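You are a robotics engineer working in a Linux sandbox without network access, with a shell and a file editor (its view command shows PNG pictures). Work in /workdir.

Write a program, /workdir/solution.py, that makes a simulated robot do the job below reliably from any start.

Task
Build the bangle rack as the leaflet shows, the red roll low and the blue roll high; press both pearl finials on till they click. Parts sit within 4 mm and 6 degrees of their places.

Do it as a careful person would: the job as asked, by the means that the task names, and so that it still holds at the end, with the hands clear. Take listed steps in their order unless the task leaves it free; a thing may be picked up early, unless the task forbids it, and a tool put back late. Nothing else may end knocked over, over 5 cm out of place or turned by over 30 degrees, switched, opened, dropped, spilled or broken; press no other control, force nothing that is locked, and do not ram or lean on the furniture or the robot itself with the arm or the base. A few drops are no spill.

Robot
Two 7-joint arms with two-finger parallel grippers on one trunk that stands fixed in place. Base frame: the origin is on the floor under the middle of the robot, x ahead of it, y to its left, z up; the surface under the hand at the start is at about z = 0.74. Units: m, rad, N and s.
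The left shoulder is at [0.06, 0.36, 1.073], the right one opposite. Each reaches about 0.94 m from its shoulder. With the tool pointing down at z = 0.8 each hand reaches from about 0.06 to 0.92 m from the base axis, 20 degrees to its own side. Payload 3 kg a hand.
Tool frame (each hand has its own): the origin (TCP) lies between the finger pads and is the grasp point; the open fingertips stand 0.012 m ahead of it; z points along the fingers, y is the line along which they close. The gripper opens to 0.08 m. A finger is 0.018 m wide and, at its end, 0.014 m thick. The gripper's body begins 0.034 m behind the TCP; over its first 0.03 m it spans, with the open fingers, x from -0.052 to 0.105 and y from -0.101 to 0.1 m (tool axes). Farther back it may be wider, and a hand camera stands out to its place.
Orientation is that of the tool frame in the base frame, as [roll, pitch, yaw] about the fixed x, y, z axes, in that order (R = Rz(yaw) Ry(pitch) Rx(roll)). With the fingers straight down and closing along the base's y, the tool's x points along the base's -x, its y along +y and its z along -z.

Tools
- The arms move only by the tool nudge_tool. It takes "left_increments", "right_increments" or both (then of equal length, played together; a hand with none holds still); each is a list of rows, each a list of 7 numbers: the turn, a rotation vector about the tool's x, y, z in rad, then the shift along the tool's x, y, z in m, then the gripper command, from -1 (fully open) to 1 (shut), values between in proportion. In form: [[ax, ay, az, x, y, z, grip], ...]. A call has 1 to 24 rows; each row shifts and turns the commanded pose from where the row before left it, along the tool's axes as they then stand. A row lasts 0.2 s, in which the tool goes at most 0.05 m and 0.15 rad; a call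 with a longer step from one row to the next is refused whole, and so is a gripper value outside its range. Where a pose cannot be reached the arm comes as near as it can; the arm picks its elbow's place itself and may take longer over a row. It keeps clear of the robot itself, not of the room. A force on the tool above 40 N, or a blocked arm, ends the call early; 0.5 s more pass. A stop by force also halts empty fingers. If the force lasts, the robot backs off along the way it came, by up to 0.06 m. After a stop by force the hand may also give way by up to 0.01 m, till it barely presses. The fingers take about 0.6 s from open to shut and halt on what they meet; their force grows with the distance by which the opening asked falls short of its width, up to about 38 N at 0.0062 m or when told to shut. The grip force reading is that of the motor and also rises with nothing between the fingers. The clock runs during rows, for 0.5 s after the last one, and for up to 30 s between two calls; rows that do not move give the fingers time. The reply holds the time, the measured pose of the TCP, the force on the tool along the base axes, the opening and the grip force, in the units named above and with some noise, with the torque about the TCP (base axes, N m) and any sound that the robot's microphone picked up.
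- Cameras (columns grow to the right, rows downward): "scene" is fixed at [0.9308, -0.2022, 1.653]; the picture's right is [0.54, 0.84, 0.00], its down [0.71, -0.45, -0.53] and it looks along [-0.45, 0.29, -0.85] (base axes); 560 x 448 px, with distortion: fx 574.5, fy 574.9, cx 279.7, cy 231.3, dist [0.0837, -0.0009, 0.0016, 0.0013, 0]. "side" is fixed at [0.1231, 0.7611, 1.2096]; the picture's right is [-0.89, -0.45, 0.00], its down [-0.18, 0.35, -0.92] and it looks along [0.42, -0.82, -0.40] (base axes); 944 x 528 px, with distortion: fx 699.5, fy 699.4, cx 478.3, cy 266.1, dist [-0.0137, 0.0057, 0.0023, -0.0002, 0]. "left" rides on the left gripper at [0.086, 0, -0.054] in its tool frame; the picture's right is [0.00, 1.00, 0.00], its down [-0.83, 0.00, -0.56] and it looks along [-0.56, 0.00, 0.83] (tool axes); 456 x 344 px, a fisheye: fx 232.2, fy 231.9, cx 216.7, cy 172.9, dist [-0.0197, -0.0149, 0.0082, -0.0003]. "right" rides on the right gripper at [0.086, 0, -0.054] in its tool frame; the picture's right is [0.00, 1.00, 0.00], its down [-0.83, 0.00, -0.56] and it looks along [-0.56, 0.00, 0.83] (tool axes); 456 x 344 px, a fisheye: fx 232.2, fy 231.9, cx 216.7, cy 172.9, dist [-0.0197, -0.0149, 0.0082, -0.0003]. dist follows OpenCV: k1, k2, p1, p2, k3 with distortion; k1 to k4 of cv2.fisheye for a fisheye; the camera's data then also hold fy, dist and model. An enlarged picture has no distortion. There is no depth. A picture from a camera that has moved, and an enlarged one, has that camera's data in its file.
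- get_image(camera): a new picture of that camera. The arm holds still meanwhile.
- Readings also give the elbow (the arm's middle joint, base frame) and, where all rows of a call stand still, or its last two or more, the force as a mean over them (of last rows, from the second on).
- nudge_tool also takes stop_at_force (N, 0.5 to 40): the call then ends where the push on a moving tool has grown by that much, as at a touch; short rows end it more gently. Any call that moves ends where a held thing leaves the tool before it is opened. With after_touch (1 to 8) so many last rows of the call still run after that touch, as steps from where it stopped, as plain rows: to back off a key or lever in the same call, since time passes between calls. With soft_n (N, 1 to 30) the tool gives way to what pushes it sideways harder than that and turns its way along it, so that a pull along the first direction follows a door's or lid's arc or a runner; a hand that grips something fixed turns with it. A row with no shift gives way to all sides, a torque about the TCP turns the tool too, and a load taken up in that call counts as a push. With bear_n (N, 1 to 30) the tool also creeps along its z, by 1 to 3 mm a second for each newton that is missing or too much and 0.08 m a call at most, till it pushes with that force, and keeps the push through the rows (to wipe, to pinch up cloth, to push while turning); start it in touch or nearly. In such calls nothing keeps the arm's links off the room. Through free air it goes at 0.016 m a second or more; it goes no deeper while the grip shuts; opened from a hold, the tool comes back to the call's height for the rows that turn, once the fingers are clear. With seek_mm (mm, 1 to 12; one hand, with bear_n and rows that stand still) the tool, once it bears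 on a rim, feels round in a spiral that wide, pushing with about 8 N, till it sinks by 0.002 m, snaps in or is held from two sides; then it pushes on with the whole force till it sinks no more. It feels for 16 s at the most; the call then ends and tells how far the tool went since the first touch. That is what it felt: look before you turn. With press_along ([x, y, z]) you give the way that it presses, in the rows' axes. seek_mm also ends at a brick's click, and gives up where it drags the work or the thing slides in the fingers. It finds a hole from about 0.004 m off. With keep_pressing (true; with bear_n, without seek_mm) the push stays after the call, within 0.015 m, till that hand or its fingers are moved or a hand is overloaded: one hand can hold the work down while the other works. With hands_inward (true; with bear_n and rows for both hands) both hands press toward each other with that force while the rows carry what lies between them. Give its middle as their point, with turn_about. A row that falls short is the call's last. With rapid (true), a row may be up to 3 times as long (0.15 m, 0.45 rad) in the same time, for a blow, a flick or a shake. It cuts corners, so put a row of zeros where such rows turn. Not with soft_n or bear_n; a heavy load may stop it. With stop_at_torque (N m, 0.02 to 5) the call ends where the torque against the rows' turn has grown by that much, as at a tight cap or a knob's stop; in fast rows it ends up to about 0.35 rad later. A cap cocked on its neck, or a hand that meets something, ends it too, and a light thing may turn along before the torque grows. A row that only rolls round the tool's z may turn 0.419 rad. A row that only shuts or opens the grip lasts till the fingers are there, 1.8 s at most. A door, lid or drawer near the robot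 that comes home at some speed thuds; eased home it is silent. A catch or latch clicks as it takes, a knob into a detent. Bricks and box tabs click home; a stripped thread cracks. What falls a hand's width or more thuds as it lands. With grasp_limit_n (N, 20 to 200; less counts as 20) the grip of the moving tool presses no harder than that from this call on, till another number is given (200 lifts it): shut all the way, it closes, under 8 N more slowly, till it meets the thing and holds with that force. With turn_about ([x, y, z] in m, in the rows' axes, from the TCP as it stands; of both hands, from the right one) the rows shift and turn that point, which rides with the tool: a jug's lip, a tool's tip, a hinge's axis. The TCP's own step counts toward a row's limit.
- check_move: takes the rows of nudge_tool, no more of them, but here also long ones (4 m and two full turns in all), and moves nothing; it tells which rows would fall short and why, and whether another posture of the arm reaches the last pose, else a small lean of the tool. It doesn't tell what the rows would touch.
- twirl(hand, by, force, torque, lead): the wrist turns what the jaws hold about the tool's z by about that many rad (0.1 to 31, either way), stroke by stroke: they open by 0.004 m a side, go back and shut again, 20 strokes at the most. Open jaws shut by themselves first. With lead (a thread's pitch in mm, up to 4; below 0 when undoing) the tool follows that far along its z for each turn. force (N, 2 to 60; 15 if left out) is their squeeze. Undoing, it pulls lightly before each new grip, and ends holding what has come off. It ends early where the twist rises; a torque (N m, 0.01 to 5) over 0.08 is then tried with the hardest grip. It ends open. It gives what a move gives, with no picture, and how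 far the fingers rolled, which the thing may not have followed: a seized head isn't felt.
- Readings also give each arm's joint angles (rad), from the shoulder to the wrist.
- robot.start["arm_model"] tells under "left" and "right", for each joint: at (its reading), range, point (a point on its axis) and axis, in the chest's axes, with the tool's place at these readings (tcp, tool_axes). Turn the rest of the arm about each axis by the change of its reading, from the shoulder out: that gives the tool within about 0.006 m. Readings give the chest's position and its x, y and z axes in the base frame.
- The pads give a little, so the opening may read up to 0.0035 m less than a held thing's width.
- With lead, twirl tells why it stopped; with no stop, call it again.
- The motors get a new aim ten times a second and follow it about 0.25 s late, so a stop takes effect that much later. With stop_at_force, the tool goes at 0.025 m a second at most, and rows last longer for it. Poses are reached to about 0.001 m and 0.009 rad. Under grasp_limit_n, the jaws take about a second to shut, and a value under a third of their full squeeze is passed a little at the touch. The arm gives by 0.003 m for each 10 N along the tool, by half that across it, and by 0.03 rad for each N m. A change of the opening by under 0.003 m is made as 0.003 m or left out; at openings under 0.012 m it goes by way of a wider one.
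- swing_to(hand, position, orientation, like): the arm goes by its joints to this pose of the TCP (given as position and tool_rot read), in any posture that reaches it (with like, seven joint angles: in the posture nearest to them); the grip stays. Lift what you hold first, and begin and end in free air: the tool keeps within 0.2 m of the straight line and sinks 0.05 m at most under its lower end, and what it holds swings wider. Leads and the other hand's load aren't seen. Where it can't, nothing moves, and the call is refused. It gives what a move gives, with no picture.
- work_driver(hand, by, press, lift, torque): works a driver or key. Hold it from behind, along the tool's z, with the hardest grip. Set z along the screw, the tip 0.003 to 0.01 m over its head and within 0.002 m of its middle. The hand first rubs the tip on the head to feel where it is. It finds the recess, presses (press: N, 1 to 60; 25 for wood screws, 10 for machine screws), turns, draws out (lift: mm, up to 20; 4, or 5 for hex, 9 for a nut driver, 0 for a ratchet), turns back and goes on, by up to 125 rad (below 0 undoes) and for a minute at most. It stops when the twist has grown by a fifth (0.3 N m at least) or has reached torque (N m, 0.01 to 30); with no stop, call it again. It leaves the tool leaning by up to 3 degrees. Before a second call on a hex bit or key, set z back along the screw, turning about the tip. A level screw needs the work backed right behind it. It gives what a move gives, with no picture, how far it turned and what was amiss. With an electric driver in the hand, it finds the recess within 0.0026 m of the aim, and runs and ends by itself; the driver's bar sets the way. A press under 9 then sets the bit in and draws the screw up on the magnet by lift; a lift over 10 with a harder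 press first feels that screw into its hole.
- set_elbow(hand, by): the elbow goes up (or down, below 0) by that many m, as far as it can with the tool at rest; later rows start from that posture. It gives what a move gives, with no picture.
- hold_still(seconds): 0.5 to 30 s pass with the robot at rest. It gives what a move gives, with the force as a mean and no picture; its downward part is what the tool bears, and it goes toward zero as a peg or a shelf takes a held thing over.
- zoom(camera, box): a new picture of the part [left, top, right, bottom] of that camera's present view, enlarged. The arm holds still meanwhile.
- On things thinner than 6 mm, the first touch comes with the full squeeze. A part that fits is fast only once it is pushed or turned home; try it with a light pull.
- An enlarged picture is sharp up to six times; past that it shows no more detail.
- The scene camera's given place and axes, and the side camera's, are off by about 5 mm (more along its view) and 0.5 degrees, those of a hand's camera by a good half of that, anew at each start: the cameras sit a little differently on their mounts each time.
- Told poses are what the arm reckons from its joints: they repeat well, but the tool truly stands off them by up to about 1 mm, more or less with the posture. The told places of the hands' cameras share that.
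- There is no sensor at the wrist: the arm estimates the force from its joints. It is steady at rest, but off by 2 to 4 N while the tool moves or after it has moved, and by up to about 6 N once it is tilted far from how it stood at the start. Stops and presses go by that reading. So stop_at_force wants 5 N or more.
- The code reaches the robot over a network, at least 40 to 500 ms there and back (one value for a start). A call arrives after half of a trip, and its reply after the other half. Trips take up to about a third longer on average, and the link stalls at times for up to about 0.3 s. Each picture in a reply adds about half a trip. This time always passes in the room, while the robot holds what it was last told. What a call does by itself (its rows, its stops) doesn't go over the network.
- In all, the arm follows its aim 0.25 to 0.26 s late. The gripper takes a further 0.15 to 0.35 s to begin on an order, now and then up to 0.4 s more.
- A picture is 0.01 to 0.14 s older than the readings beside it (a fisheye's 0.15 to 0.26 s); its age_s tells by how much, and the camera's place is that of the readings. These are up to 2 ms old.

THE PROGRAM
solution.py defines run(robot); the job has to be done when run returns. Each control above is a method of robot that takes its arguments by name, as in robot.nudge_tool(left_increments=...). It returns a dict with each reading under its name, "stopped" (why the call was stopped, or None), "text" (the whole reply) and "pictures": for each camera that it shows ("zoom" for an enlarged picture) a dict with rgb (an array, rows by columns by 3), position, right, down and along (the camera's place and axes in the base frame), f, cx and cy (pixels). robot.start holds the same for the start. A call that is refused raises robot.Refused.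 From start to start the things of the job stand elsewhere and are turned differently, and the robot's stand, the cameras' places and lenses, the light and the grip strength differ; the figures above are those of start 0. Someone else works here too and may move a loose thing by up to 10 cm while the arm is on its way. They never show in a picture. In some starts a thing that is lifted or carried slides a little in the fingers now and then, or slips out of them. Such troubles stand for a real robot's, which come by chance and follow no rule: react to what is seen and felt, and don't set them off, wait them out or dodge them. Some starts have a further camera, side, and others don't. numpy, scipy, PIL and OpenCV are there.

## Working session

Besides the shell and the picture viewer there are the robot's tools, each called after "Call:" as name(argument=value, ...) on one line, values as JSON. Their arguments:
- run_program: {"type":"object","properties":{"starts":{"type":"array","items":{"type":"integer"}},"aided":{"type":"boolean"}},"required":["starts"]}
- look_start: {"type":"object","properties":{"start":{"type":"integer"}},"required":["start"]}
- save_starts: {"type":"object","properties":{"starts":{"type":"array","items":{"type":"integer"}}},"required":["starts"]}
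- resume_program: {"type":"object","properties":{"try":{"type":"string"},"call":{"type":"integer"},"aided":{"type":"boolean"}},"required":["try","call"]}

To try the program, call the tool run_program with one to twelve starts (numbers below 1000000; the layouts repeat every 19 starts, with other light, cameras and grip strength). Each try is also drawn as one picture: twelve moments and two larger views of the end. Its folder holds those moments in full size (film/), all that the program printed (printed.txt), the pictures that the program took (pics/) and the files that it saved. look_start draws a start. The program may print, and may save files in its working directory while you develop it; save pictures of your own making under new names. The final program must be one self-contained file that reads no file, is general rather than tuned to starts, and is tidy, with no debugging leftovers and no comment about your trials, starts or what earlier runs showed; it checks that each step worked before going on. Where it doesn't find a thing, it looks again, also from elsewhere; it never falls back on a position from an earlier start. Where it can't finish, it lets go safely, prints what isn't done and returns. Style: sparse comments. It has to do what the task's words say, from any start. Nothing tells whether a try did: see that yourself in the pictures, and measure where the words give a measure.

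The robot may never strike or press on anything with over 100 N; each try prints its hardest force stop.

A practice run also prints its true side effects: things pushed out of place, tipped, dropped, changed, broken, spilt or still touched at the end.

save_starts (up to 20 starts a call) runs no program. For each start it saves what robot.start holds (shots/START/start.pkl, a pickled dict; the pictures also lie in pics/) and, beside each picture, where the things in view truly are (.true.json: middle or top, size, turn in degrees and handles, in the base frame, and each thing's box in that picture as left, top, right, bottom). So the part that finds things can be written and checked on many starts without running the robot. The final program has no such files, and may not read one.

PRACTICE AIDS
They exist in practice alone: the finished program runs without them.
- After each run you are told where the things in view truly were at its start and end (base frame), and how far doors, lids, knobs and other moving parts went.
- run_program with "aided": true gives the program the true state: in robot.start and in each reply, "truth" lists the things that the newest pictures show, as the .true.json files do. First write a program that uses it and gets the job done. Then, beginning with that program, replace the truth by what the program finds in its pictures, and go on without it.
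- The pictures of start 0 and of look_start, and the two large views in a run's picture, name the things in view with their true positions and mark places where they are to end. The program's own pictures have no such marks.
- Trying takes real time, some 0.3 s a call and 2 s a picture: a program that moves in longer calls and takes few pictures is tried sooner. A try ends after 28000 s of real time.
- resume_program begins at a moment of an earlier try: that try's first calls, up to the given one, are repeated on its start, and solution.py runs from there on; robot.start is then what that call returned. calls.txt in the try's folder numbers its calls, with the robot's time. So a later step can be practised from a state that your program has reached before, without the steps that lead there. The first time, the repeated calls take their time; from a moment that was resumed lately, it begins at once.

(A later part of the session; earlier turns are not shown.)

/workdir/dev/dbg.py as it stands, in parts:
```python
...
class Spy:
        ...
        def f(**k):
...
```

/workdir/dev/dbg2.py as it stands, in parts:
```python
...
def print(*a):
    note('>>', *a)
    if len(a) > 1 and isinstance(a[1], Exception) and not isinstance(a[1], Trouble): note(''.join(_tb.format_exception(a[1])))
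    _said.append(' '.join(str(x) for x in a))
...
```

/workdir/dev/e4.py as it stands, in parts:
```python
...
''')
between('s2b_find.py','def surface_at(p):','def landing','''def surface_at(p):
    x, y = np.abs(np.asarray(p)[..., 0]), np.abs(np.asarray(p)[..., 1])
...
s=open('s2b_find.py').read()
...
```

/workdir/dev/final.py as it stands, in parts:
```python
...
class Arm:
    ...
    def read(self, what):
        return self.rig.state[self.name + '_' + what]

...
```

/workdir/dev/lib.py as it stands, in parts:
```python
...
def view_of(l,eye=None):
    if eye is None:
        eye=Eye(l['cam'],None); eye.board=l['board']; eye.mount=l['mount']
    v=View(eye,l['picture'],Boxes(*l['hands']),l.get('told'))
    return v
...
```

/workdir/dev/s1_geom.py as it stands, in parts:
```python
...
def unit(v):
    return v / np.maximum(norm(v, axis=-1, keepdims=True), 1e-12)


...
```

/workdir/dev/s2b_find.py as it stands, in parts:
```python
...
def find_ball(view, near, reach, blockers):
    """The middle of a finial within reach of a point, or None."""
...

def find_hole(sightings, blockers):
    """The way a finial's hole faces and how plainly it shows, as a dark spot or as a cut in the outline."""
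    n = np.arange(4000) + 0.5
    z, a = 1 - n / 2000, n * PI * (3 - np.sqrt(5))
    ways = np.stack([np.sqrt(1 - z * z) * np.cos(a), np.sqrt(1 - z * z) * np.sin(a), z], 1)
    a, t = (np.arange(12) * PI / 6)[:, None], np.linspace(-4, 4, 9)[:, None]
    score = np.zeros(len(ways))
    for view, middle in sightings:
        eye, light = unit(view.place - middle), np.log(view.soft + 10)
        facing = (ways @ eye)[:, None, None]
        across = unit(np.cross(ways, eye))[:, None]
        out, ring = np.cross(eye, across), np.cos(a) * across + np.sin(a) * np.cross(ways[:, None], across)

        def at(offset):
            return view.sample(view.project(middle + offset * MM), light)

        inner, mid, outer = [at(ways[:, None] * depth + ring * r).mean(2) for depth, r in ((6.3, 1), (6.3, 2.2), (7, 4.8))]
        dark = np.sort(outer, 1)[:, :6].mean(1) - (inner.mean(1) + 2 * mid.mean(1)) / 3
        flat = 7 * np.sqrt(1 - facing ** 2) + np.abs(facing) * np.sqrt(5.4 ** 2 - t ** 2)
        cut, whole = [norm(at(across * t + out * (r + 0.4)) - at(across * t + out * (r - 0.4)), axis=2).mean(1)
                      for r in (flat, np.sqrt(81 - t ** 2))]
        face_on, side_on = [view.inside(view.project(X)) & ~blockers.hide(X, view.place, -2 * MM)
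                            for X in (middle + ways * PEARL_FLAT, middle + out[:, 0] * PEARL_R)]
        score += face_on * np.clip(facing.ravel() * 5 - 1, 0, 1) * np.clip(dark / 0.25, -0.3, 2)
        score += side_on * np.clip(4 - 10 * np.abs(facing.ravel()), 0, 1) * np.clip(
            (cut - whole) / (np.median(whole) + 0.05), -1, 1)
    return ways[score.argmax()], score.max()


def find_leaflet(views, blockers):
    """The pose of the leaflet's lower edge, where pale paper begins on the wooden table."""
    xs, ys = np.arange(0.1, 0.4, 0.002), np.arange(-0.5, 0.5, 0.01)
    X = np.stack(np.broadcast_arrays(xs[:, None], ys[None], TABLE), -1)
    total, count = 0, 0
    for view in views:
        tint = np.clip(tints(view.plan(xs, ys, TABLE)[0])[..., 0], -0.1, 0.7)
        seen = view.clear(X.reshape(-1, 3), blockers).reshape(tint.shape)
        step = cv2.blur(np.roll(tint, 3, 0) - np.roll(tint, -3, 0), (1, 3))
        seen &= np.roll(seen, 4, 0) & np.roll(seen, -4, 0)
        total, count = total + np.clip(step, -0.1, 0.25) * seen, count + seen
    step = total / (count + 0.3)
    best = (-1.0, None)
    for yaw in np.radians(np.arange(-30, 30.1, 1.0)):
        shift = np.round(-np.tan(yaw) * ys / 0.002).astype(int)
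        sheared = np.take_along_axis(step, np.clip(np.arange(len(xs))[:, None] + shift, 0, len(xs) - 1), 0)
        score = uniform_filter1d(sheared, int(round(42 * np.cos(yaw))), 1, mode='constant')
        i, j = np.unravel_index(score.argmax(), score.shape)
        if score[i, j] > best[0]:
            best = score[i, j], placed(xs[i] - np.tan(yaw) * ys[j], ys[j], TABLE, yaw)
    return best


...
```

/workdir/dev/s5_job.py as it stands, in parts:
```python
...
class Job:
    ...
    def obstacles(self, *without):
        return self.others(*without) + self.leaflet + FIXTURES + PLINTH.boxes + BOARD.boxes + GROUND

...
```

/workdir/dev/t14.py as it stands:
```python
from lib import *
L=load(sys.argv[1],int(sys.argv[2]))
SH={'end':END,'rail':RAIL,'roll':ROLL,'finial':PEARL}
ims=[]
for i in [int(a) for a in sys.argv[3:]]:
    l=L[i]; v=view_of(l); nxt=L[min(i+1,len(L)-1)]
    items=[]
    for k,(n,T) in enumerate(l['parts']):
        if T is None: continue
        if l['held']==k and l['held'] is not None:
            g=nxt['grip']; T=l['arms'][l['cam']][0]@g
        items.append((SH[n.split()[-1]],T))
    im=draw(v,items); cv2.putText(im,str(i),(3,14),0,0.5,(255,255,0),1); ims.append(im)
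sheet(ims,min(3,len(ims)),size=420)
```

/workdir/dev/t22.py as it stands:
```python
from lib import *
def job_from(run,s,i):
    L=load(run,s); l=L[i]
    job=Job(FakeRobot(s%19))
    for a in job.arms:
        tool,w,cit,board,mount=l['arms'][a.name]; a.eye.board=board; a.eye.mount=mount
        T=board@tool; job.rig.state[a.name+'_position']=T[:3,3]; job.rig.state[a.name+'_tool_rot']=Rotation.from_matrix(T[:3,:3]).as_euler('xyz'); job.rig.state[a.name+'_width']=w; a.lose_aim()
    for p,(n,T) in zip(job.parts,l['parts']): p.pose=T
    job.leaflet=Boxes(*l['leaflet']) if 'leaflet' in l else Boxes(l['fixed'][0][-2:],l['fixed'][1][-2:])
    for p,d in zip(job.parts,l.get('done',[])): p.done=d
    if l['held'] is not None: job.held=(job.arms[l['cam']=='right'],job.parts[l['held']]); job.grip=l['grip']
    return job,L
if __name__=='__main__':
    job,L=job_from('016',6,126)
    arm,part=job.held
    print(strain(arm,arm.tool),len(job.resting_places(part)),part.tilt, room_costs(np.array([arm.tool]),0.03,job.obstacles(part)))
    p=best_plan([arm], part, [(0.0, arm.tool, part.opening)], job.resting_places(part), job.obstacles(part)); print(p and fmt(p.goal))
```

```bash
cd /workdir/runs; grep -A200 "done: finial" 017_start6/notes.txt | grep -v "touch\|confirm" | cut -c1-150
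```

```text
>> done: finial
      hole n2 tilt 115 dark 1.711 h 9.3 miss 0.1
#369 t615 study_finial True finial L77 sh -1.00 est [-162.7 -255.    -2.7] err [ 1.3 -0.   1.3] yaw 51.0 tilt 120 hole 120.0
#369 take finial right c8.85 hand [-162.7 -255.     5.8    2.9    0.     0. ] w0.034 to [ -30. -350.] t120
#381 t636 check_hold finial L79 sh 1.00 est [-163.1 -256.1   26.9] err [ 0.9 -1.1  0.9] yaw 52.0 tilt 120 tool [-162.5 -256.1   36.1] F [ 1.3  0.7 -0.
#382 t640 bring [ -30. -350.   -3.] [-1584. -1584.  -914.]
#384 t641 check_hold finial L80 sh 1.00 est [ -30.  -349.4    6.6] err [-0.  -0.4 -0.4] yaw 22.0 tilt 120 tool [ -29.1 -350.    16.2] F [1.1 1.5 1.6] 
      hole n2 tilt 116 dark 1.957 h 9.4 miss 0.1
#399 t665 study_finial True finial L82 sh 1.00 est [ -29.2 -349.    -2.6] err [0.8 0.  1.4] yaw 22.0 tilt 120 hole 120.0
#399 take finial right c6.20 hand [ -29.3 -345.7    5.2    1.6   -0.     0.4] w0.034 to [ -30. -350.] t78
#411 t686 check_hold finial L84 sh 0.96 est [ -29.9 -348.6   28.8] err [ 1.1  0.4 -0.2] yaw 20.0 tilt 120 tool [ -29.8 -345.7   35. ] F [ 2.4 -0.4  0.
#412 t689 bring [ -30. -350.   -3.] [-1054. -1054. -1301.]
#414 t690 check_hold finial L85 sh 1.00 est [ -30.  -350.2    6.8] err [ 1.  -1.2 -0.2] yaw 3.0 tilt 78 tool [ -29.6 -352.1   13.2] F [ 1.5 -1.   0.9]
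      hole n2 tilt 98 dark 1.000 h 9.4 miss 0.1
      hole n3 tilt 98 dark 1.431 h 8.8 miss 0.6
#433 t722 study_finial True finial L88 sh 1.00 est [ -29.5 -350.2   -3.2] err [ 1.5 -1.2 -0.2] yaw 2.0 tilt 77 hole 98.0
#433 take finial right c6.06 hand [ -29.5 -350.2    5.3    1.6    0.     0. ] w0.034 to [ -30. -350.] t78
#443 t736 check_hold finial L90 sh 1.00 est [ -30.8 -350.6   26.9] err [ 0.2 -1.6 -0.1] yaw 3.0 tilt 77 tool [ -30.5 -351.    35. ] F [ 2.3 -1.3  3.3]
#444 t739 bring [ -30. -350.   -3.] [-1054. -1054. -1301.]
#446 t740 check_hold finial L91 sh 1.00 est [ -30.4 -350.1    7.2] err [ 0.6 -1.1 -0.8] yaw -8.0 tilt 58 tool [ -30.  -353.5   14.8] F [0.8 0.1 1.7] w
      hole n2 tilt 97 dark 1.000 h 9.7 miss 0.1
      hole n3 tilt 98 dark 1.543 h 8.7 miss 0.5
#465 t772 study_finial True finial L94 sh 1.00 est [ -29.1 -346.7   -3.3] err [ 0.9 -0.7 -0.3] yaw -1.0 tilt 77 hole 98.0
#465 take finial right c6.05 hand [ -29.2 -345.4    2.7    1.6   -0.     0.2] w0.034 to [ -30. -350.] t78
#475 t786 check_hold finial L96 sh 0.92 est [ -30.4 -346.1   28.2] err [ 0.6 -0.1 -0.8] yaw 4.0 tilt 82 tool [ -30.2 -345.2   32.5] F [2.4 2.5 2.3] w 
#476 t789 bring [ -30. -350.   -3.] [-1054. -1054. -1301.]
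#478 t790 check_hold finial L97 sh 0.96 est [ -29.9 -350.3    7. ] err [ 1.1 -1.3  0. ] yaw -3.0 tilt 62 tool [ -29.6 -350.2   11.1] F [1.3 1.  2.1] w
      hole n2 tilt 97 dark 1.000 h 9.5 miss 0.0
      hole n3 tilt 96 dark 1.467 h 8.6 miss 0.5
#497 t822 study_finial True finial L100 sh 0.96 est [ -31.6 -347.7   -3.4] err [ 1.4 -0.7 -0.4] yaw 3.0 tilt 77 hole 96.0
#497 take finial right c6.06 hand [ -31.8 -346.4    2.7    1.7   -0.     0.2] w0.034 to [ -30. -350.] t78
#507 t836 check_hold finial L102 sh 0.88 est [ -32.2 -347.2   26.5] err [ 0.8 -0.2 -0.5] yaw 5.0 tilt 79 tool [ -32.  -346.5   32.8] F [0.7 1.2 1.2] w
#508 t838 bring [ -30. -350.   -3.] [-1054. -1054. -1301.]
#510 t840 check_hold finial L103 sh 1.00 est [ -30.4 -349.7    7. ] err [ 0.6  0.3 -1. ] yaw -5.0 tilt 61 tool [ -30.  -350.8   13.3] F [0.9 0.9 2.5] 
      hole n2 tilt 97 dark 1.000 h 9.5 miss 0.1
      hole n3 tilt 98 dark 1.447 h 9.0 miss 0.4
#529 t872 study_finial True finial L106 sh 1.00 est [ -30.8 -347.9   -3. ] err [ 1.2 -0.9 -0. ] yaw 1.0 tilt 77 hole 98.0
#529 take finial right c6.04 hand [ -30.9 -346.2    5.3    1.6   -0.     0.2] w0.034 to [ -30. -350.] t78
#539 t886 check_hold finial L108 sh 0.88 est [ -31.4 -347.5   25.6] err [ 0.6 -0.5 -0.4] yaw 1.0 tilt 77 tool [ -31.2 -346.2   34.4] F [2.7 0.9 0.4] w
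#540 t888 bring [ -30. -350.   -3.] [-1054. -1054. -1301.]
#542 t890 check_hold finial L109 sh 1.00 est [ -30.2 -349.9    6.2] err [ 0.8  0.1 -0.8] yaw -9.0 tilt 58 tool [ -29.9 -352.    15.1] F [1.7 0.4 2. ] 
      hole n2 tilt 97 dark 1.000 h 9.8 miss 0.1
      hole n3 tilt 98 dark 1.537 h 8.9 miss 0.5
#561 t922 study_finial True finial L112 sh 1.00 est [ -29.6 -348.1   -3.1] err [ 0.4 -1.1 -0.1] yaw -2.0 tilt 77 hole 98.0
#561 take finial right c6.06 hand [ -29.6 -348.1    5.4    1.6    0.     0. ] w0.034 to [ -30. -350.] t78
#571 t936 check_hold finial L114 sh 1.00 est [ -29.9 -348.8   27.5] err [ 1.1 -1.8  0.5] yaw -2.0 tilt 78 tool [ -29.6 -348.8   35.1] F [1.1 2.2 1.1] 
#572 t938 bring [ -30. -350.   -3.] [-1054. -1054. -1301.]
#574 t940 check_hold finial L115 sh 1.00 est [ -29.9 -349.9    6.8] err [ 1.1 -1.9 -0.2] yaw -10.0 tilt 58 tool [ -29.5 -352.6   14. ] F [-0.6  0.7  0
      hole n2 tilt 97 dark 1.000 h 9.6 miss 0.0
      hole n3 tilt 95 dark 1.581 h 8.9 miss 0.4
#593 t972 study_finial True finial L118 sh 1.00 est [ -29.8 -345.9   -3.1] err [ 1.2 -0.9 -0.1] yaw -3.0 tilt 77 hole 95.0
#593 take finial right c6.03 hand [ -29.8 -345.9    5.4    1.6    0.     0. ] w0.034 to [ -30. -350.] t78
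#603 t986 check_hold finial L120 sh 1.00 est [ -30.2 -346.7   27.2] err [ 0.8 -1.7  0.2] yaw -2.0 tilt 79 tool [ -29.9 -346.8   35.2] F [-0.4  0.9  1.
#604 t988 bring [ -30. -350.   -3.] [-1054. -1054. -1301.]
#606 t990 check_hold finial L121 sh 1.00 est [ -30.1 -349.9    7.7] err [ 0.9 -0.9 -0.3] yaw -8.0 tilt 62 tool [ -29.7 -352.5   15.5] F [0.5 0.8 1.4] 
      hole n2 tilt 97 dark 1.000 h 9.4 miss 0.0
      hole n3 tilt 95 dark 1.555 h 8.8 miss 0.4
#625 t1022 study_finial True finial L124 sh 1.00 est [ -29.9 -347.    -3.2] err [ 1.1 -1.  -0.2] yaw -3.0 tilt 77 hole 95.0
#625 take finial right c6.03 hand [ -29.9 -347.     5.3    1.6    0.     0. ] w0.034 to [ -30. -350.] t78
#635 t1036 check_hold finial L126 sh 1.00 est [ -30.3 -347.9   27. ] err [ 0.7 -0.9  0. ] yaw -3.0 tilt 77 tool [ -30.  -348.    35.2] F [ 1.5  0.2 -0
#636 t1038 bring [ -30. -350.   -3.] [-1054. -1054. -1301.]
#638 t1039 check_hold finial L127 sh 1.00 est [ -30.1 -349.6    7.1] err [ 0.9 -1.6  0.1] yaw -9.0 tilt 61 tool [ -29.7 -352.2   14.9] F [0.5 1.7 0.7]
>> trouble: a finial does not get onto its peg
#643 t1047 recover 
      hole n2 tilt 97 dark 1.000 h 9.4 miss 0.1
      hole n3 tilt 95 dark 1.592 h 8.7 miss 0.4
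#657 t1072 study_finial True finial L130 sh 1.00 est [ -30.1 -346.6   -3.3] err [ 0.9 -0.6 -0.3] yaw -3.0 tilt 77 hole 95.0
#657 take finial right c6.03 hand [ -30.1 -346.6    5.2    1.6    0.     0. ] w0.034 to [ -30. -350.] t78
#667 t1085 check_hold finial L132 sh 1.00 est [ -31.1 -346.8   28.1] err [ 0.9 -0.8  0.1] yaw -1.0 tilt 80 tool [ -30.8 -347.4   35.2] F [ 0.7 -0.5  2
#668 t1088 bring [ -30. -350.   -3.] [-1054. -1054. -1301.]
#670 t1089 check_hold finial L133 sh 1.00 est [ -30.2 -350.1    7.1] err [ 0.8 -1.1 -0.9] yaw -7.0 tilt 63 tool [ -29.8 -352.7   13.7] F [-1.1 -0.5  1
      hole n2 tilt 97 dark 1.000 h 9.6 miss 0.0
      hole n3 tilt 98 dark 1.571 h 8.7 miss 0.5
#689 t1121 study_finial True finial L136 sh 1.00 est [ -30.3 -347.4   -3.3] err [ 0.7 -0.4 -0.3] yaw -1.0 tilt 77 hole 98.0
#689 take finial right c6.05 hand [ -30.4 -346.1    2.7    1.6   -0.     0.2] w0.034 to [ -30. -350.] t78
#699 t1136 check_hold finial L138 sh 0.88 est [ -30.7 -347.5   27. ] err [ 0.3 -0.5 -0. ] yaw 0.0 tilt 78 tool [ -30.5 -346.4   33. ] F [1.6 1.3 0.3] 
#700 t1138 bring [ -30. -350.   -3.] [-1054. -1054. -1301.]
#702 t1139 check_hold finial L139 sh 1.00 est [ -30.2 -350.4    6.7] err [ 0.8 -0.4 -1.3] yaw -9.0 tilt 59 tool [ -29.8 -351.4   12.8] F [1.5 0.4 2.3]
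      hole n2 tilt 97 dark 1.000 h 9.6 miss 0.0
      hole n3 tilt 98 dark 1.567 h 8.6 miss 0.7
#720 t1170 study_finial True finial L142 sh 1.00 est [ -29.9 -347.4   -3.4] err [ 1.1 -0.4 -0.4] yaw -2.0 tilt 77 hole 98.0
#720 take finial right c6.04 hand [ -30.  -345.7    4.9    1.6   -0.     0.2] w0.034 to [ -30. -350.] t78
#730 t1184 check_hold finial L144 sh 0.92 est [ -31.1 -346.8   28.3] err [ 0.9  0.2 -0.7] yaw 2.0 tilt 82 tool [ -30.8 -345.6   34.6] F [2.1 2.4 1. ] 
#731 t1186 bring [ -30. -350.   -3.] [-1054. -1054. -1301.]
#733 t1187 check_hold finial L145 sh 1.00 est [ -30.8 -350.2    6.6] err [ 0.2 -0.2 -0.4] yaw -4.0 tilt 62 tool [ -30.4 -351.1   13. ] F [ 2.5 -0.1  2
      hole n2 tilt 97 dark 1.000 h 9.4 miss 0.1
      hole n3 tilt 97 dark 1.439 h 8.6 miss 0.4
#752 t1219 study_finial True finial L148 sh 1.00 est [ -30.4 -348.2   -3.4] err [ 1.6 -0.2 -0.4] yaw 3.0 tilt 77 hole 97.0
#752 take finial right c6.04 hand [ -30.4 -346.9    2.7    1.5   -0.     0.2] w0.034 to [ -30. -350.] t78
#762 t1233 check_hold finial L150 sh 0.96 est [ -31.2 -347.2   26.4] err [ 0.8 -0.2 -1.6] yaw 3.0 tilt 77 tool [ -30.9 -346.8   32.7] F [2.5 0.4 2.5] 
#763 t1235 bring [ -30. -350.   -3.] [-1054. -1054. -1301.]
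#765 t1237 check_hold finial L151 sh 1.00 est [ -29.8 -350.1    6.9] err [ 0.2 -0.1 -1.1] yaw -2.0 tilt 59 tool [ -29.5 -351.4   13. ] F [ 2.7 -0.4  1
      hole n2 tilt 98 dark 1.000 h 9.4 miss 0.1
      hole n3 tilt 95 dark 1.526 h 8.9 miss 0.4
#784 t1270 study_finial True finial L154 sh 1.00 est [ -28.9 -347.8   -3.1] err [ 1.1 -0.8 -0.1] yaw 5.0 tilt 77 hole 95.0
#784 take finial right c6.10 hand [ -29.2 -346.6    2.7    1.8   -0.     0.2] w0.034 to [ -30. -350.] t78
#794 t1283 check_hold finial L156 sh 0.88 est [ -30.1 -347.3   27.8] err [ 0.9 -0.3 -1.2] yaw 10.0 tilt 82 tool [ -30.  -346.7   32.7] F [2.8 0.4 2.2]
#795 t1286 bring [  50. -390.   -3.] [-1054. -1054. -1301.]
#797 t1287 check_hold finial L157 sh 1.00 est [  49.2 -390.8    6.7] err [ 0.2 -0.8 -0.3] yaw -7.0 tilt 64 tool [  49.6 -391.1   11.4] F [1.7 2.5 0.1]
#806 t1300 study_finial False finial L158 sh 1.00 est [  50.  -390.3   -3.5] err [  5.  -25.3   0.5] yaw 22.0 tilt 120 hole 78.0
      hole n2 tilt 118 dark 1.308 h 8.8 miss 0.6
#817 t1316 study_finial True finial L161 sh 1.00 est [  46.1 -363.7   -3.2] err [1.1 1.3 0.8] yaw 22.0 tilt 120 hole 120.0
#817 t1316 spot True finial L161 sh 1.00 est [  46.1 -363.7   -3.2] err [1.1 1.3 0.8] yaw 22.0 tilt 120
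      hole n2 tilt 118 dark 1.233 h 9.2 miss 0.4
#827 t1334 study_finial True finial L163 sh 1.00 est [  46.2 -363.9   -2.8] err [1.2 1.1 1.2] yaw 22.0 tilt 120 hole 120.0
#827 take finial right c6.23 hand [  46.3 -365.7    5.5    1.6   -0.    -0.2] w0.034 to [  50. -390.] t78
#839 t1353 check_hold finial L165 sh 0.96 est [  45.3 -364.3   27. ] err [1.3 0.7 1. ] yaw 22.0 tilt 120 tool [  45.6 -367.3   35.1] F [ 1.8 -1.4  1.1
#840 t1356 bring [  50. -390.   -3.] [ 1054. -1054.  1301.]
#842 t1358 check_hold finial L166 sh 1.00 est [  50.1 -390.6    7.8] err [ 1.1  1.4 -0.2] yaw -6.0 tilt 78 tool [  50.6 -387.3   15.7] F [1.3 0.7 2.1]
      hole n2 tilt 75 dark 0.735 h 9.1 miss 0.4
      hole n3 tilt 75 dark 0.809 h 9.0 miss 0.4
      hole n4 tilt 75 dark 1.475 h 8.8 miss 0.5
#864 t1396 study_finial True finial L170 sh 1.00 est [  48.4 -390.4   -3.2] err [ 1.4  1.6 -0.2] yaw -4.0 tilt 77 hole 78.0
#864 take finial right c1.28 hand [  48.5 -393.8    4.7    1.6   -0.    -0.4] w0.034 to [  50. -390.] t21
#876 t1416 check_hold finial L172 sh 1.00 est [  47.8 -390.7   27.3] err [ 0.8  0.3 -0.7] yaw -4.0 tilt 78 tool [  48.1 -395.8   34.7] F [ 1.3 -1.3 -1
#877 t1420 bring [  50.  -390.    -4.2] [ 151. -151. 1566.]
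#879 t1421 check_hold finial L173 sh 1.00 est [  49.8 -390.1    6.4] err [ 0.8  0.9 -0.6] yaw -19.0 tilt 10 tool [  50.2 -385.2   13.6] F [ 2.9 -0.5  
      hole n2 tilt 67 dark 0.079 h 7.6 miss 0.6
#893 t1443 study_finial True finial L175 sh 1.00 est [  50.3 -388.7   -4.4] err [ 1.3  0.3 -0.4] yaw -19.0 tilt 0 hole 0.0
#893 take finial right c0.40 hand [  50.3 -388.7    1.3    2.6    0.     0. ] w0.034 to [ 60. -75.] t0
#903 t1456 check_hold finial L177 sh 1.00 est [  50.1 -389.5   25.3] err [ 1.1 -0.5 -0.7] yaw -19.0 tilt 1 tool [  50.7 -389.5   31.5] F [0.8 0.8 0.4]
#904 t1462 bring [ 60. -75. 144.] [0. 0. 0.]
#906 t1463 check_hold finial L178 sh 1.00 est [ 59.6 -76.3 166. ] err [ 0.6 -0.3 -1. ] yaw -19.0 tilt 1 tool [ 59.9 -75.9 171.9] F [0.4 0.2 0.9] w 0.0
#907 t1463 seen_goal L179 sh 0.78 shift [-0.1  0.2 -0. ]
#913 t1472 check_hold finial L180 sh 1.00 est [ 60.3 -74.5 145.7] err [ 0.3 -0.5 -0.3] yaw -19.0 tilt 1 tool [ 60.5 -74.1 151.5] F [ 0.7 -0.6  2.5] w 
   #914 nudge_tool ['heard: snap']
#914 t1474 push False tool [ 61.3 -73.5 150.2] F [-1.6 -2.7 20.1]
>> done: finial
#922 t1488 inspect [np.True_, np.True_, np.True_, np.True_, np.True_, np.True_, np.True_]
#922 t1488 recover 
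>> the rack is built
```

```bash
cd /workdir/runs; ls 017_start9 017_start9/film; sed -n '322,330p' 017_start9/calls.txt | cut -c1-250; grep -h -B3 -A1 "held thing left" 01[4-7]*/notes.txt | grep -v "^>>" | cut -c1-200; cd ../dev; python3 t14.py 017 6 86 87 88 92 93 94
```

```text
017_start9:
calls.txt
film
film.png
log.pkl
notes.txt
pics
printed.txt
solution.py

017_start9/film:
00_0s.png
01_34s.png
02_83s.png
03_128s.png
04_183s.png
05_257s.png
06_399s.png
07_550s.png
08_682s.png
09_800s.png
10_989s.png
11_1152s.png
322 460.2 s nudge_tool
323 461.4 s nudge_tool
324 462.4 s nudge_tool
325 463.4 s hold_still
326 463.5 s zoom
327 464.8 s nudge_tool
328 466.0 s nudge_tool
329 467.4 s nudge_tool
330 469.0 s nudge_tool
#184 t299 check_hold right end L43 sh 0.27 est [  5.1 -71.9 108.9] err [-0.9 16.1 27.9] yaw -92.0 tilt 16 tool [ 23.6 -72.9 150.9] F [-1.8 -3.   0. ] w 0.0076 grip [ 22.3   0.3 112.7]
#185 t299 seen_goal L44 sh 0.73 shift [-0.   1.1  0. ]
#188 t304 touch True tool [ 24.2 -73.7 139.2] F [-0.2 -1.   1.5]
   #189 nudge_tool ['the right tool went since the first touch: [0.003, 0.0004, -0.0006]', 'stopped in row 2 (right hand): the held thing left the tool; the commanded pose is now the measured one']
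#189 t314 seek tool [ 26.9 -73.  138.3]
--
#228 t362 study True red roll L50 sh 0.89 est [ 65.6 406.4   3.2] err [0.6 0.4 0.2] yaw -16.0 tilt 176 off 518.1
#228 take red roll left c1.12 hand [ 65.6 406.4   2.2  -0.3   0.   -0. ] w0.050 to [-42.   0.] t25
#240 t380 check_hold red roll L52 sh 0.89 est [ 65.8 406.2  32.7] err [ 0.8  0.2 -0.3] yaw -16.0 tilt 176 tool [ 66.  406.3  31.9] F [-0.2  0.4 -2.1] w 0.0277 grip [ 0.1 -0.1 -0.8]
   #241 nudge_tool ['stopped in row 17 (left hand): the held thing left the tool; the commanded pose is now the measured one']
#243 t387 recover 
--
#318 t484 study True blue roll L68 sh 0.95 est [   1.7 -393.9    4. ] err [0.7 0.1 1. ] yaw 155.0 tilt 130 off 479.4
#318 take blue roll right c0.70 hand [   1.7 -393.9    3.     2.7    0.     0. ] w0.050 to [42.  0.] t0
#330 t504 check_hold blue roll L70 sh 0.86 est [   0.8 -394.6   33.3] err [ 0.8 -0.6  0.3] yaw 155.0 tilt 131 tool [   1.5 -394.7   32.1] F [-0.2  0.2 -1.5] w 0.0272 grip [-0.7  0.2 -1.2]
   #331 nudge_tool ['stopped in row 4 (right hand): the held thing left the tool; the commanded pose is now the measured one']
#333 t508 recover 
--
#353 t588 confirm finial L75 sh -1.00 est [-178.3   85.6   -2.2] err [-0.3  0.6  0.8] yaw 56.0 tilt 77
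#355 t593 touch False tool [-176.6   84.7    5.8] F [-1.   0.9  0.1]
#359 t597 check_hold finial L76 sh 1.00 est [-178.4   85.9   28.1] err [-0.4  0.9  0.1] yaw 58.0 tilt 79 tool [-176.6   84.8   35.7] F [-1.4 -0.9 -0.4] w 0.0160 grip [0.4 0.1 7.8]
   #360 nudge_tool ['stopped in row 6 (left hand): the held thing left the tool; the commanded pose is now the measured one']
#362 t603 recover 
--
#351 take finial left c0.46 hand [-59.8 189.2  13.3  -2.4   0.    0. ] w0.034 to [60. 75.] t0
#357 t553 confirm finial L75 sh 1.00 est [-60.3 189.4   7.8] err [-0.3 -0.6 -0.2] yaw -94.0 tilt 0
#359 t558 touch False tool [-59.8 190.3  13.2] F [-0.3  0.3  2.3]
   #361 nudge_tool ['stopped in row 2 (left hand): the held thing left the tool; the commanded pose is now the measured one']
#363 t564 recover 
--
#136 t227 confirm finial L30 sh -1.00 est [148.5  87.9  -3. ] err [-0.5 -0.1 -0. ] yaw -157.0 tilt 15
#138 t232 touch False tool [151.3  87.8   4.7] F [0.5 1.1 0.1]
#142 t235 check_hold finial L31 sh 1.00 est [149.3  88.1  26.1] err [ 1.3 -0.9 -0.9] yaw -157.0 tilt 15 tool [151.2  87.9  34.7] F [ 0.4 -1.   0.1] w 0.0161 grip [ 1.8 -0.   8.6]
   #143 nudge_tool ['heard: thud', 'stopped in row 12 (left hand): the held thing left the tool; the commanded pose is now the measured one']
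#145 t240 recover 
--
#275 t446 confirm red roll L57 sh 0.97 est [-31.8 234.3  18.8] err [ 0.2  0.3 -0.2] yaw -13.0 tilt 13
#277 t450 touch False tool [-43.1 237.1  17.3] F [ 1.1 -0.4  0. ]
#281 t454 check_hold red roll L58 sh 0.93 est [-31.5 234.5  49.4] err [0.5 0.5 0.4] yaw -13.0 tilt 13 tool [-42.8 237.   47.2] F [ 0.3 -0.3 -1.7] w 0.0274 grip [-11.7   0.2  -1.6]
   #282 nudge_tool ['stopped in row 4 (left hand): the held thing left the tool; the commanded pose is now the measured one']
#284 t459 recover 
--
#320 t456 confirm finial L68 sh -1.00 est [  -7.7 -217.     8.3] err [-0.7 -0.   0.3] yaw 15.0 tilt 0
#322 t460 touch False tool [  -7.4 -216.9   13.8] F [-0.7  0.   0.1]
#326 t463 check_hold finial L69 sh 1.00 est [  -6.7 -216.9   38.4] err [ 0.3  0.1 -0.6] yaw 14.0 tilt 5 tool [  -7.4 -217.    43.3] F [-0.8  0.6  0.1] w 0.0165 grip [-0.7  0.1  4.9]
   #327 nudge_tool ['heard: thud, thud, thud, thud', 'stopped in row 4 (right hand): the held thing left the tool; the commanded pose is now the measured one']
#329 t467 recover 
```

View /workdir/dev/v.png

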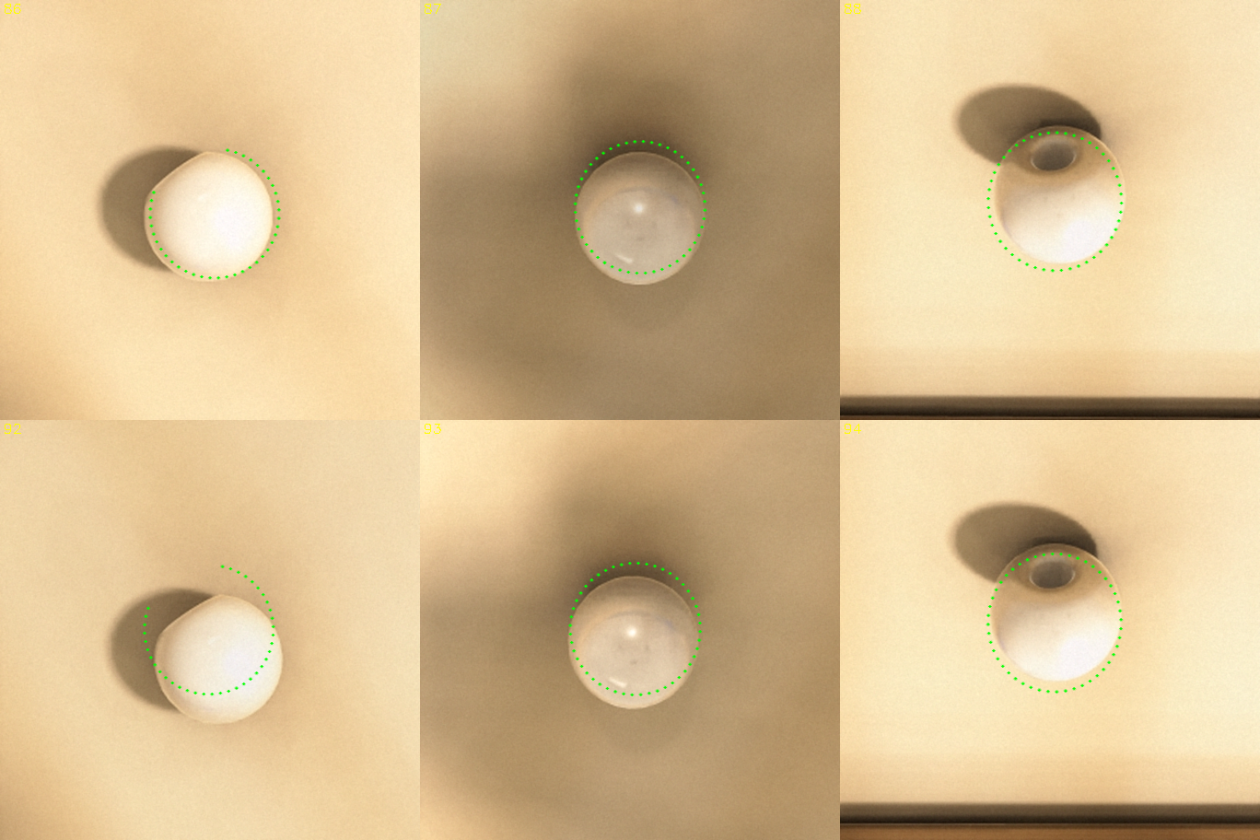

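View /workdir/runs/017_start9/film.png

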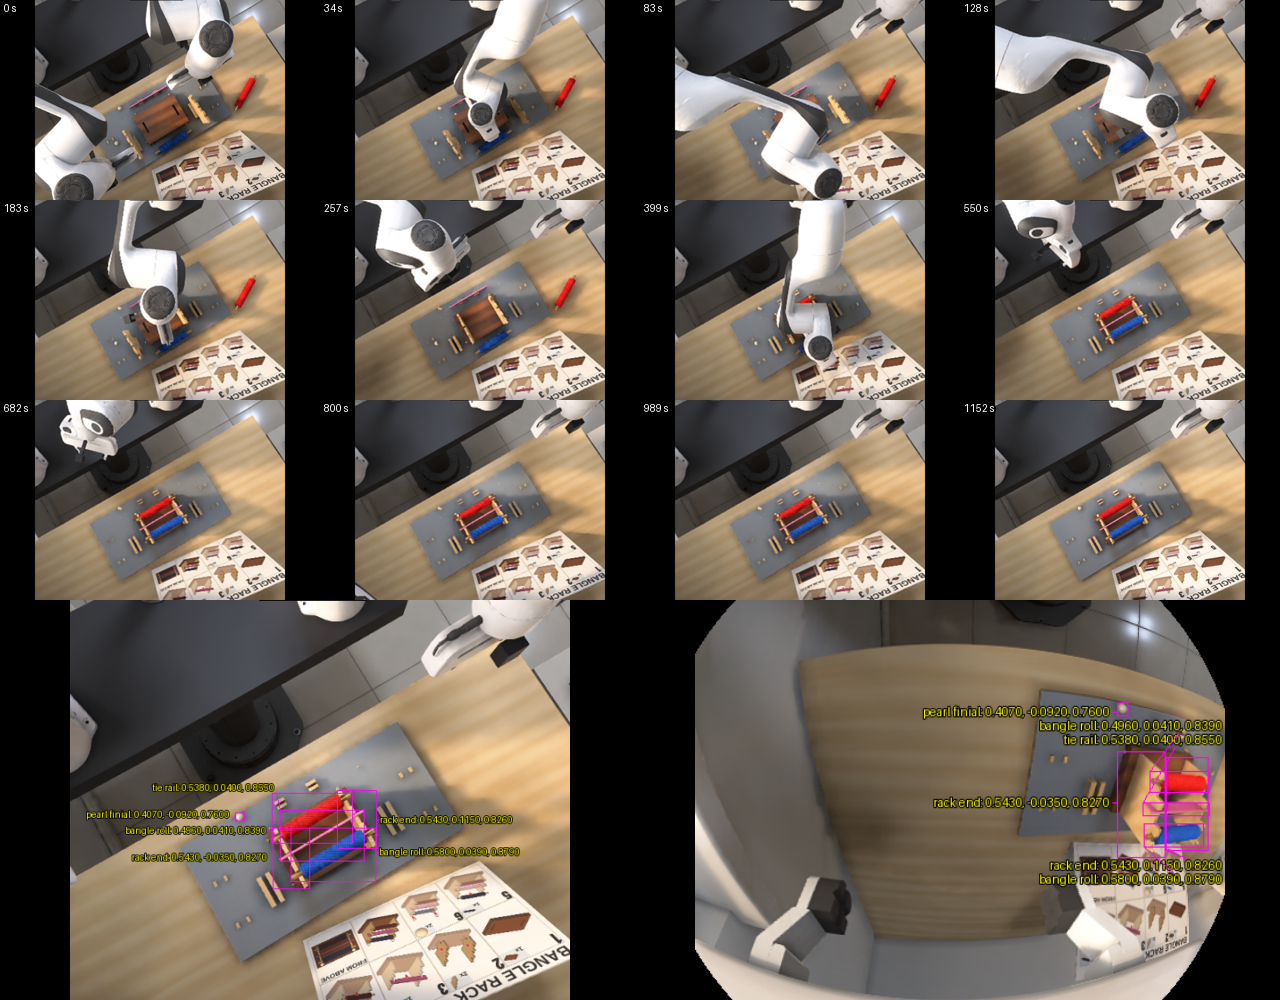

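```bash
cd /workdir/runs; for s in 1 16 17; do grep -A8 "held thing left" 017_start$s/notes.txt | grep "spot\|study" | head -2 | cut -c1-170; done; grep -B1 "held thing left" 017_start1/notes.txt | cut -c1-100; grep "bring\|take finial" 017_start1/notes.txt | tail -6;  cd ../dev; cat > t32.py <<'EOF'
from t22 import *
job,L=job_from('017',6,88); f=job.finials[1]; bl=job.obstacles(f)
sg=[(view_of(L[i]),) for i in (86,87,88)]
sg=[(v,find_ball(v,f.middle,0.012,bl)) for v, in sg]
for v,m in sg: print(np.round(unit(v.place-m),2), np.round(m*1e3,1))
src=open('s2b_find.py').read(); src=src[src.index('def find_hole'):src.index('def find_leaflet')].replace("    return ways[score.argmax()], score.max()","    return ways,score")
exec(src)
S=[find_hole([x],bl) for x in sg]; ways=S[0][0]; tot=sum(s for _,s in S); best=ways[tot.argmax()]; az=np.arctan2(best[1],best[0]); print(best)
for t in range(60,125,5):
    w=np.array([np.sin(np.radians(t))*np.cos(az),np.sin(np.radians(t))*np.sin(az),-np.cos(np.radians(t))]); k=(ways@w).argmax(); print(t,[round(float(s[k]),2) for _,s in S])
EOF
python3 t32.py
```

```text
#369 t612 study_finial False finial L78 sh 1.00 est [-332.9  175.9   -4. ] err [-172.9   44.9    0. ] yaw -20.0 tilt 143 hole 0.0
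#377 t625 study_finial True finial L80 sh 1.00 est [-159.4  130.8   -2. ] err [ 0.6 -0.2  2. ] yaw -20.0 tilt 143 hole 143.0
#375 t581 study_finial True finial L78 sh 1.00 est [-60.3 188.3   8.4] err [ 0.7 -0.7  0.4] yaw -101.0 tilt 0 hole 0.0
#375 t581 spot True finial L78 sh 1.00 est [-60.3 188.3   8.4] err [ 0.7 -0.7  0.4] yaw -101.0 tilt 0
#157 t258 study_finial True finial L34 sh 1.00 est [ 53.4 205.2   9.4] err [ 1.4 -0.8  1.4] yaw -31.0 tilt 120 hole 120.0
#157 t258 spot True finial L34 sh 1.00 est [ 53.4 205.2   9.4] err [ 1.4 -0.8  1.4] yaw -31.0 tilt 120
#359 t597 check_hold finial L76 sh 1.00 est [-178.4   85.9   28.1] err [-0.4  0.9  0.1] yaw 58.0 til
   #360 nudge_tool ['stopped in row 6 (left hand): the held thing left the tool; the commanded pose 
>> trouble: the left hand was stopped: stopped in row 6 (left hand): the held thing left the tool; t
#493 take finial left c6.23 hand [ 46.  365.7   6.1  -1.7   0.   -0.2] w0.034 to [ 50. 390.] t78
#506 t853 bring [ 50. 390.  -3.] [-1054. -1054. -1301.]
#530 take finial left c1.28 hand [ 48.9 394.7   5.   -1.6  -0.   -0.4] w0.034 to [ 50. 390.] t21
#543 t917 bring [ 50.  390.   -3.5] [ -288.  -288. -1552.]
#559 take finial left c0.72 hand [ 50.3 383.8   1.3  -0.8   0.    0. ] w0.034 to [ 60. -75.] t0
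#573 t974 bring [ 60. -75. 144.] [0. 0. 0.]
[-0.04 -0.06  1.  ] [ -29.4 -349.8   -4.4]
[-0.18  0.68  0.71] [ -29.1 -350.9   -3.5]
[ 0.   -0.81  0.58] [ -30.  -349.5   -4. ]
[ 0.03806393 -0.99028384  0.13375   ]
60 [0.0, 0.0, -0.3]
65 [0.2, 0.0, -0.3]
70 [0.95, 0.0, -0.3]
75 [1.0, 0.0, 0.15]
80 [0.21, 0.0, 0.22]
85 [0.1, 0.0, 0.36]
90 [0.09, 0.0, 0.31]
95 [0.56, 0.0, 0.34]
100 [0.95, 0.0, 0.42]
105 [0.79, 0.0, 0.19]
110 [-0.03, 0.0, -0.3]
115 [-0.3, -0.71, -0.3]
120 [-0.3, -0.85, -0.3]
```

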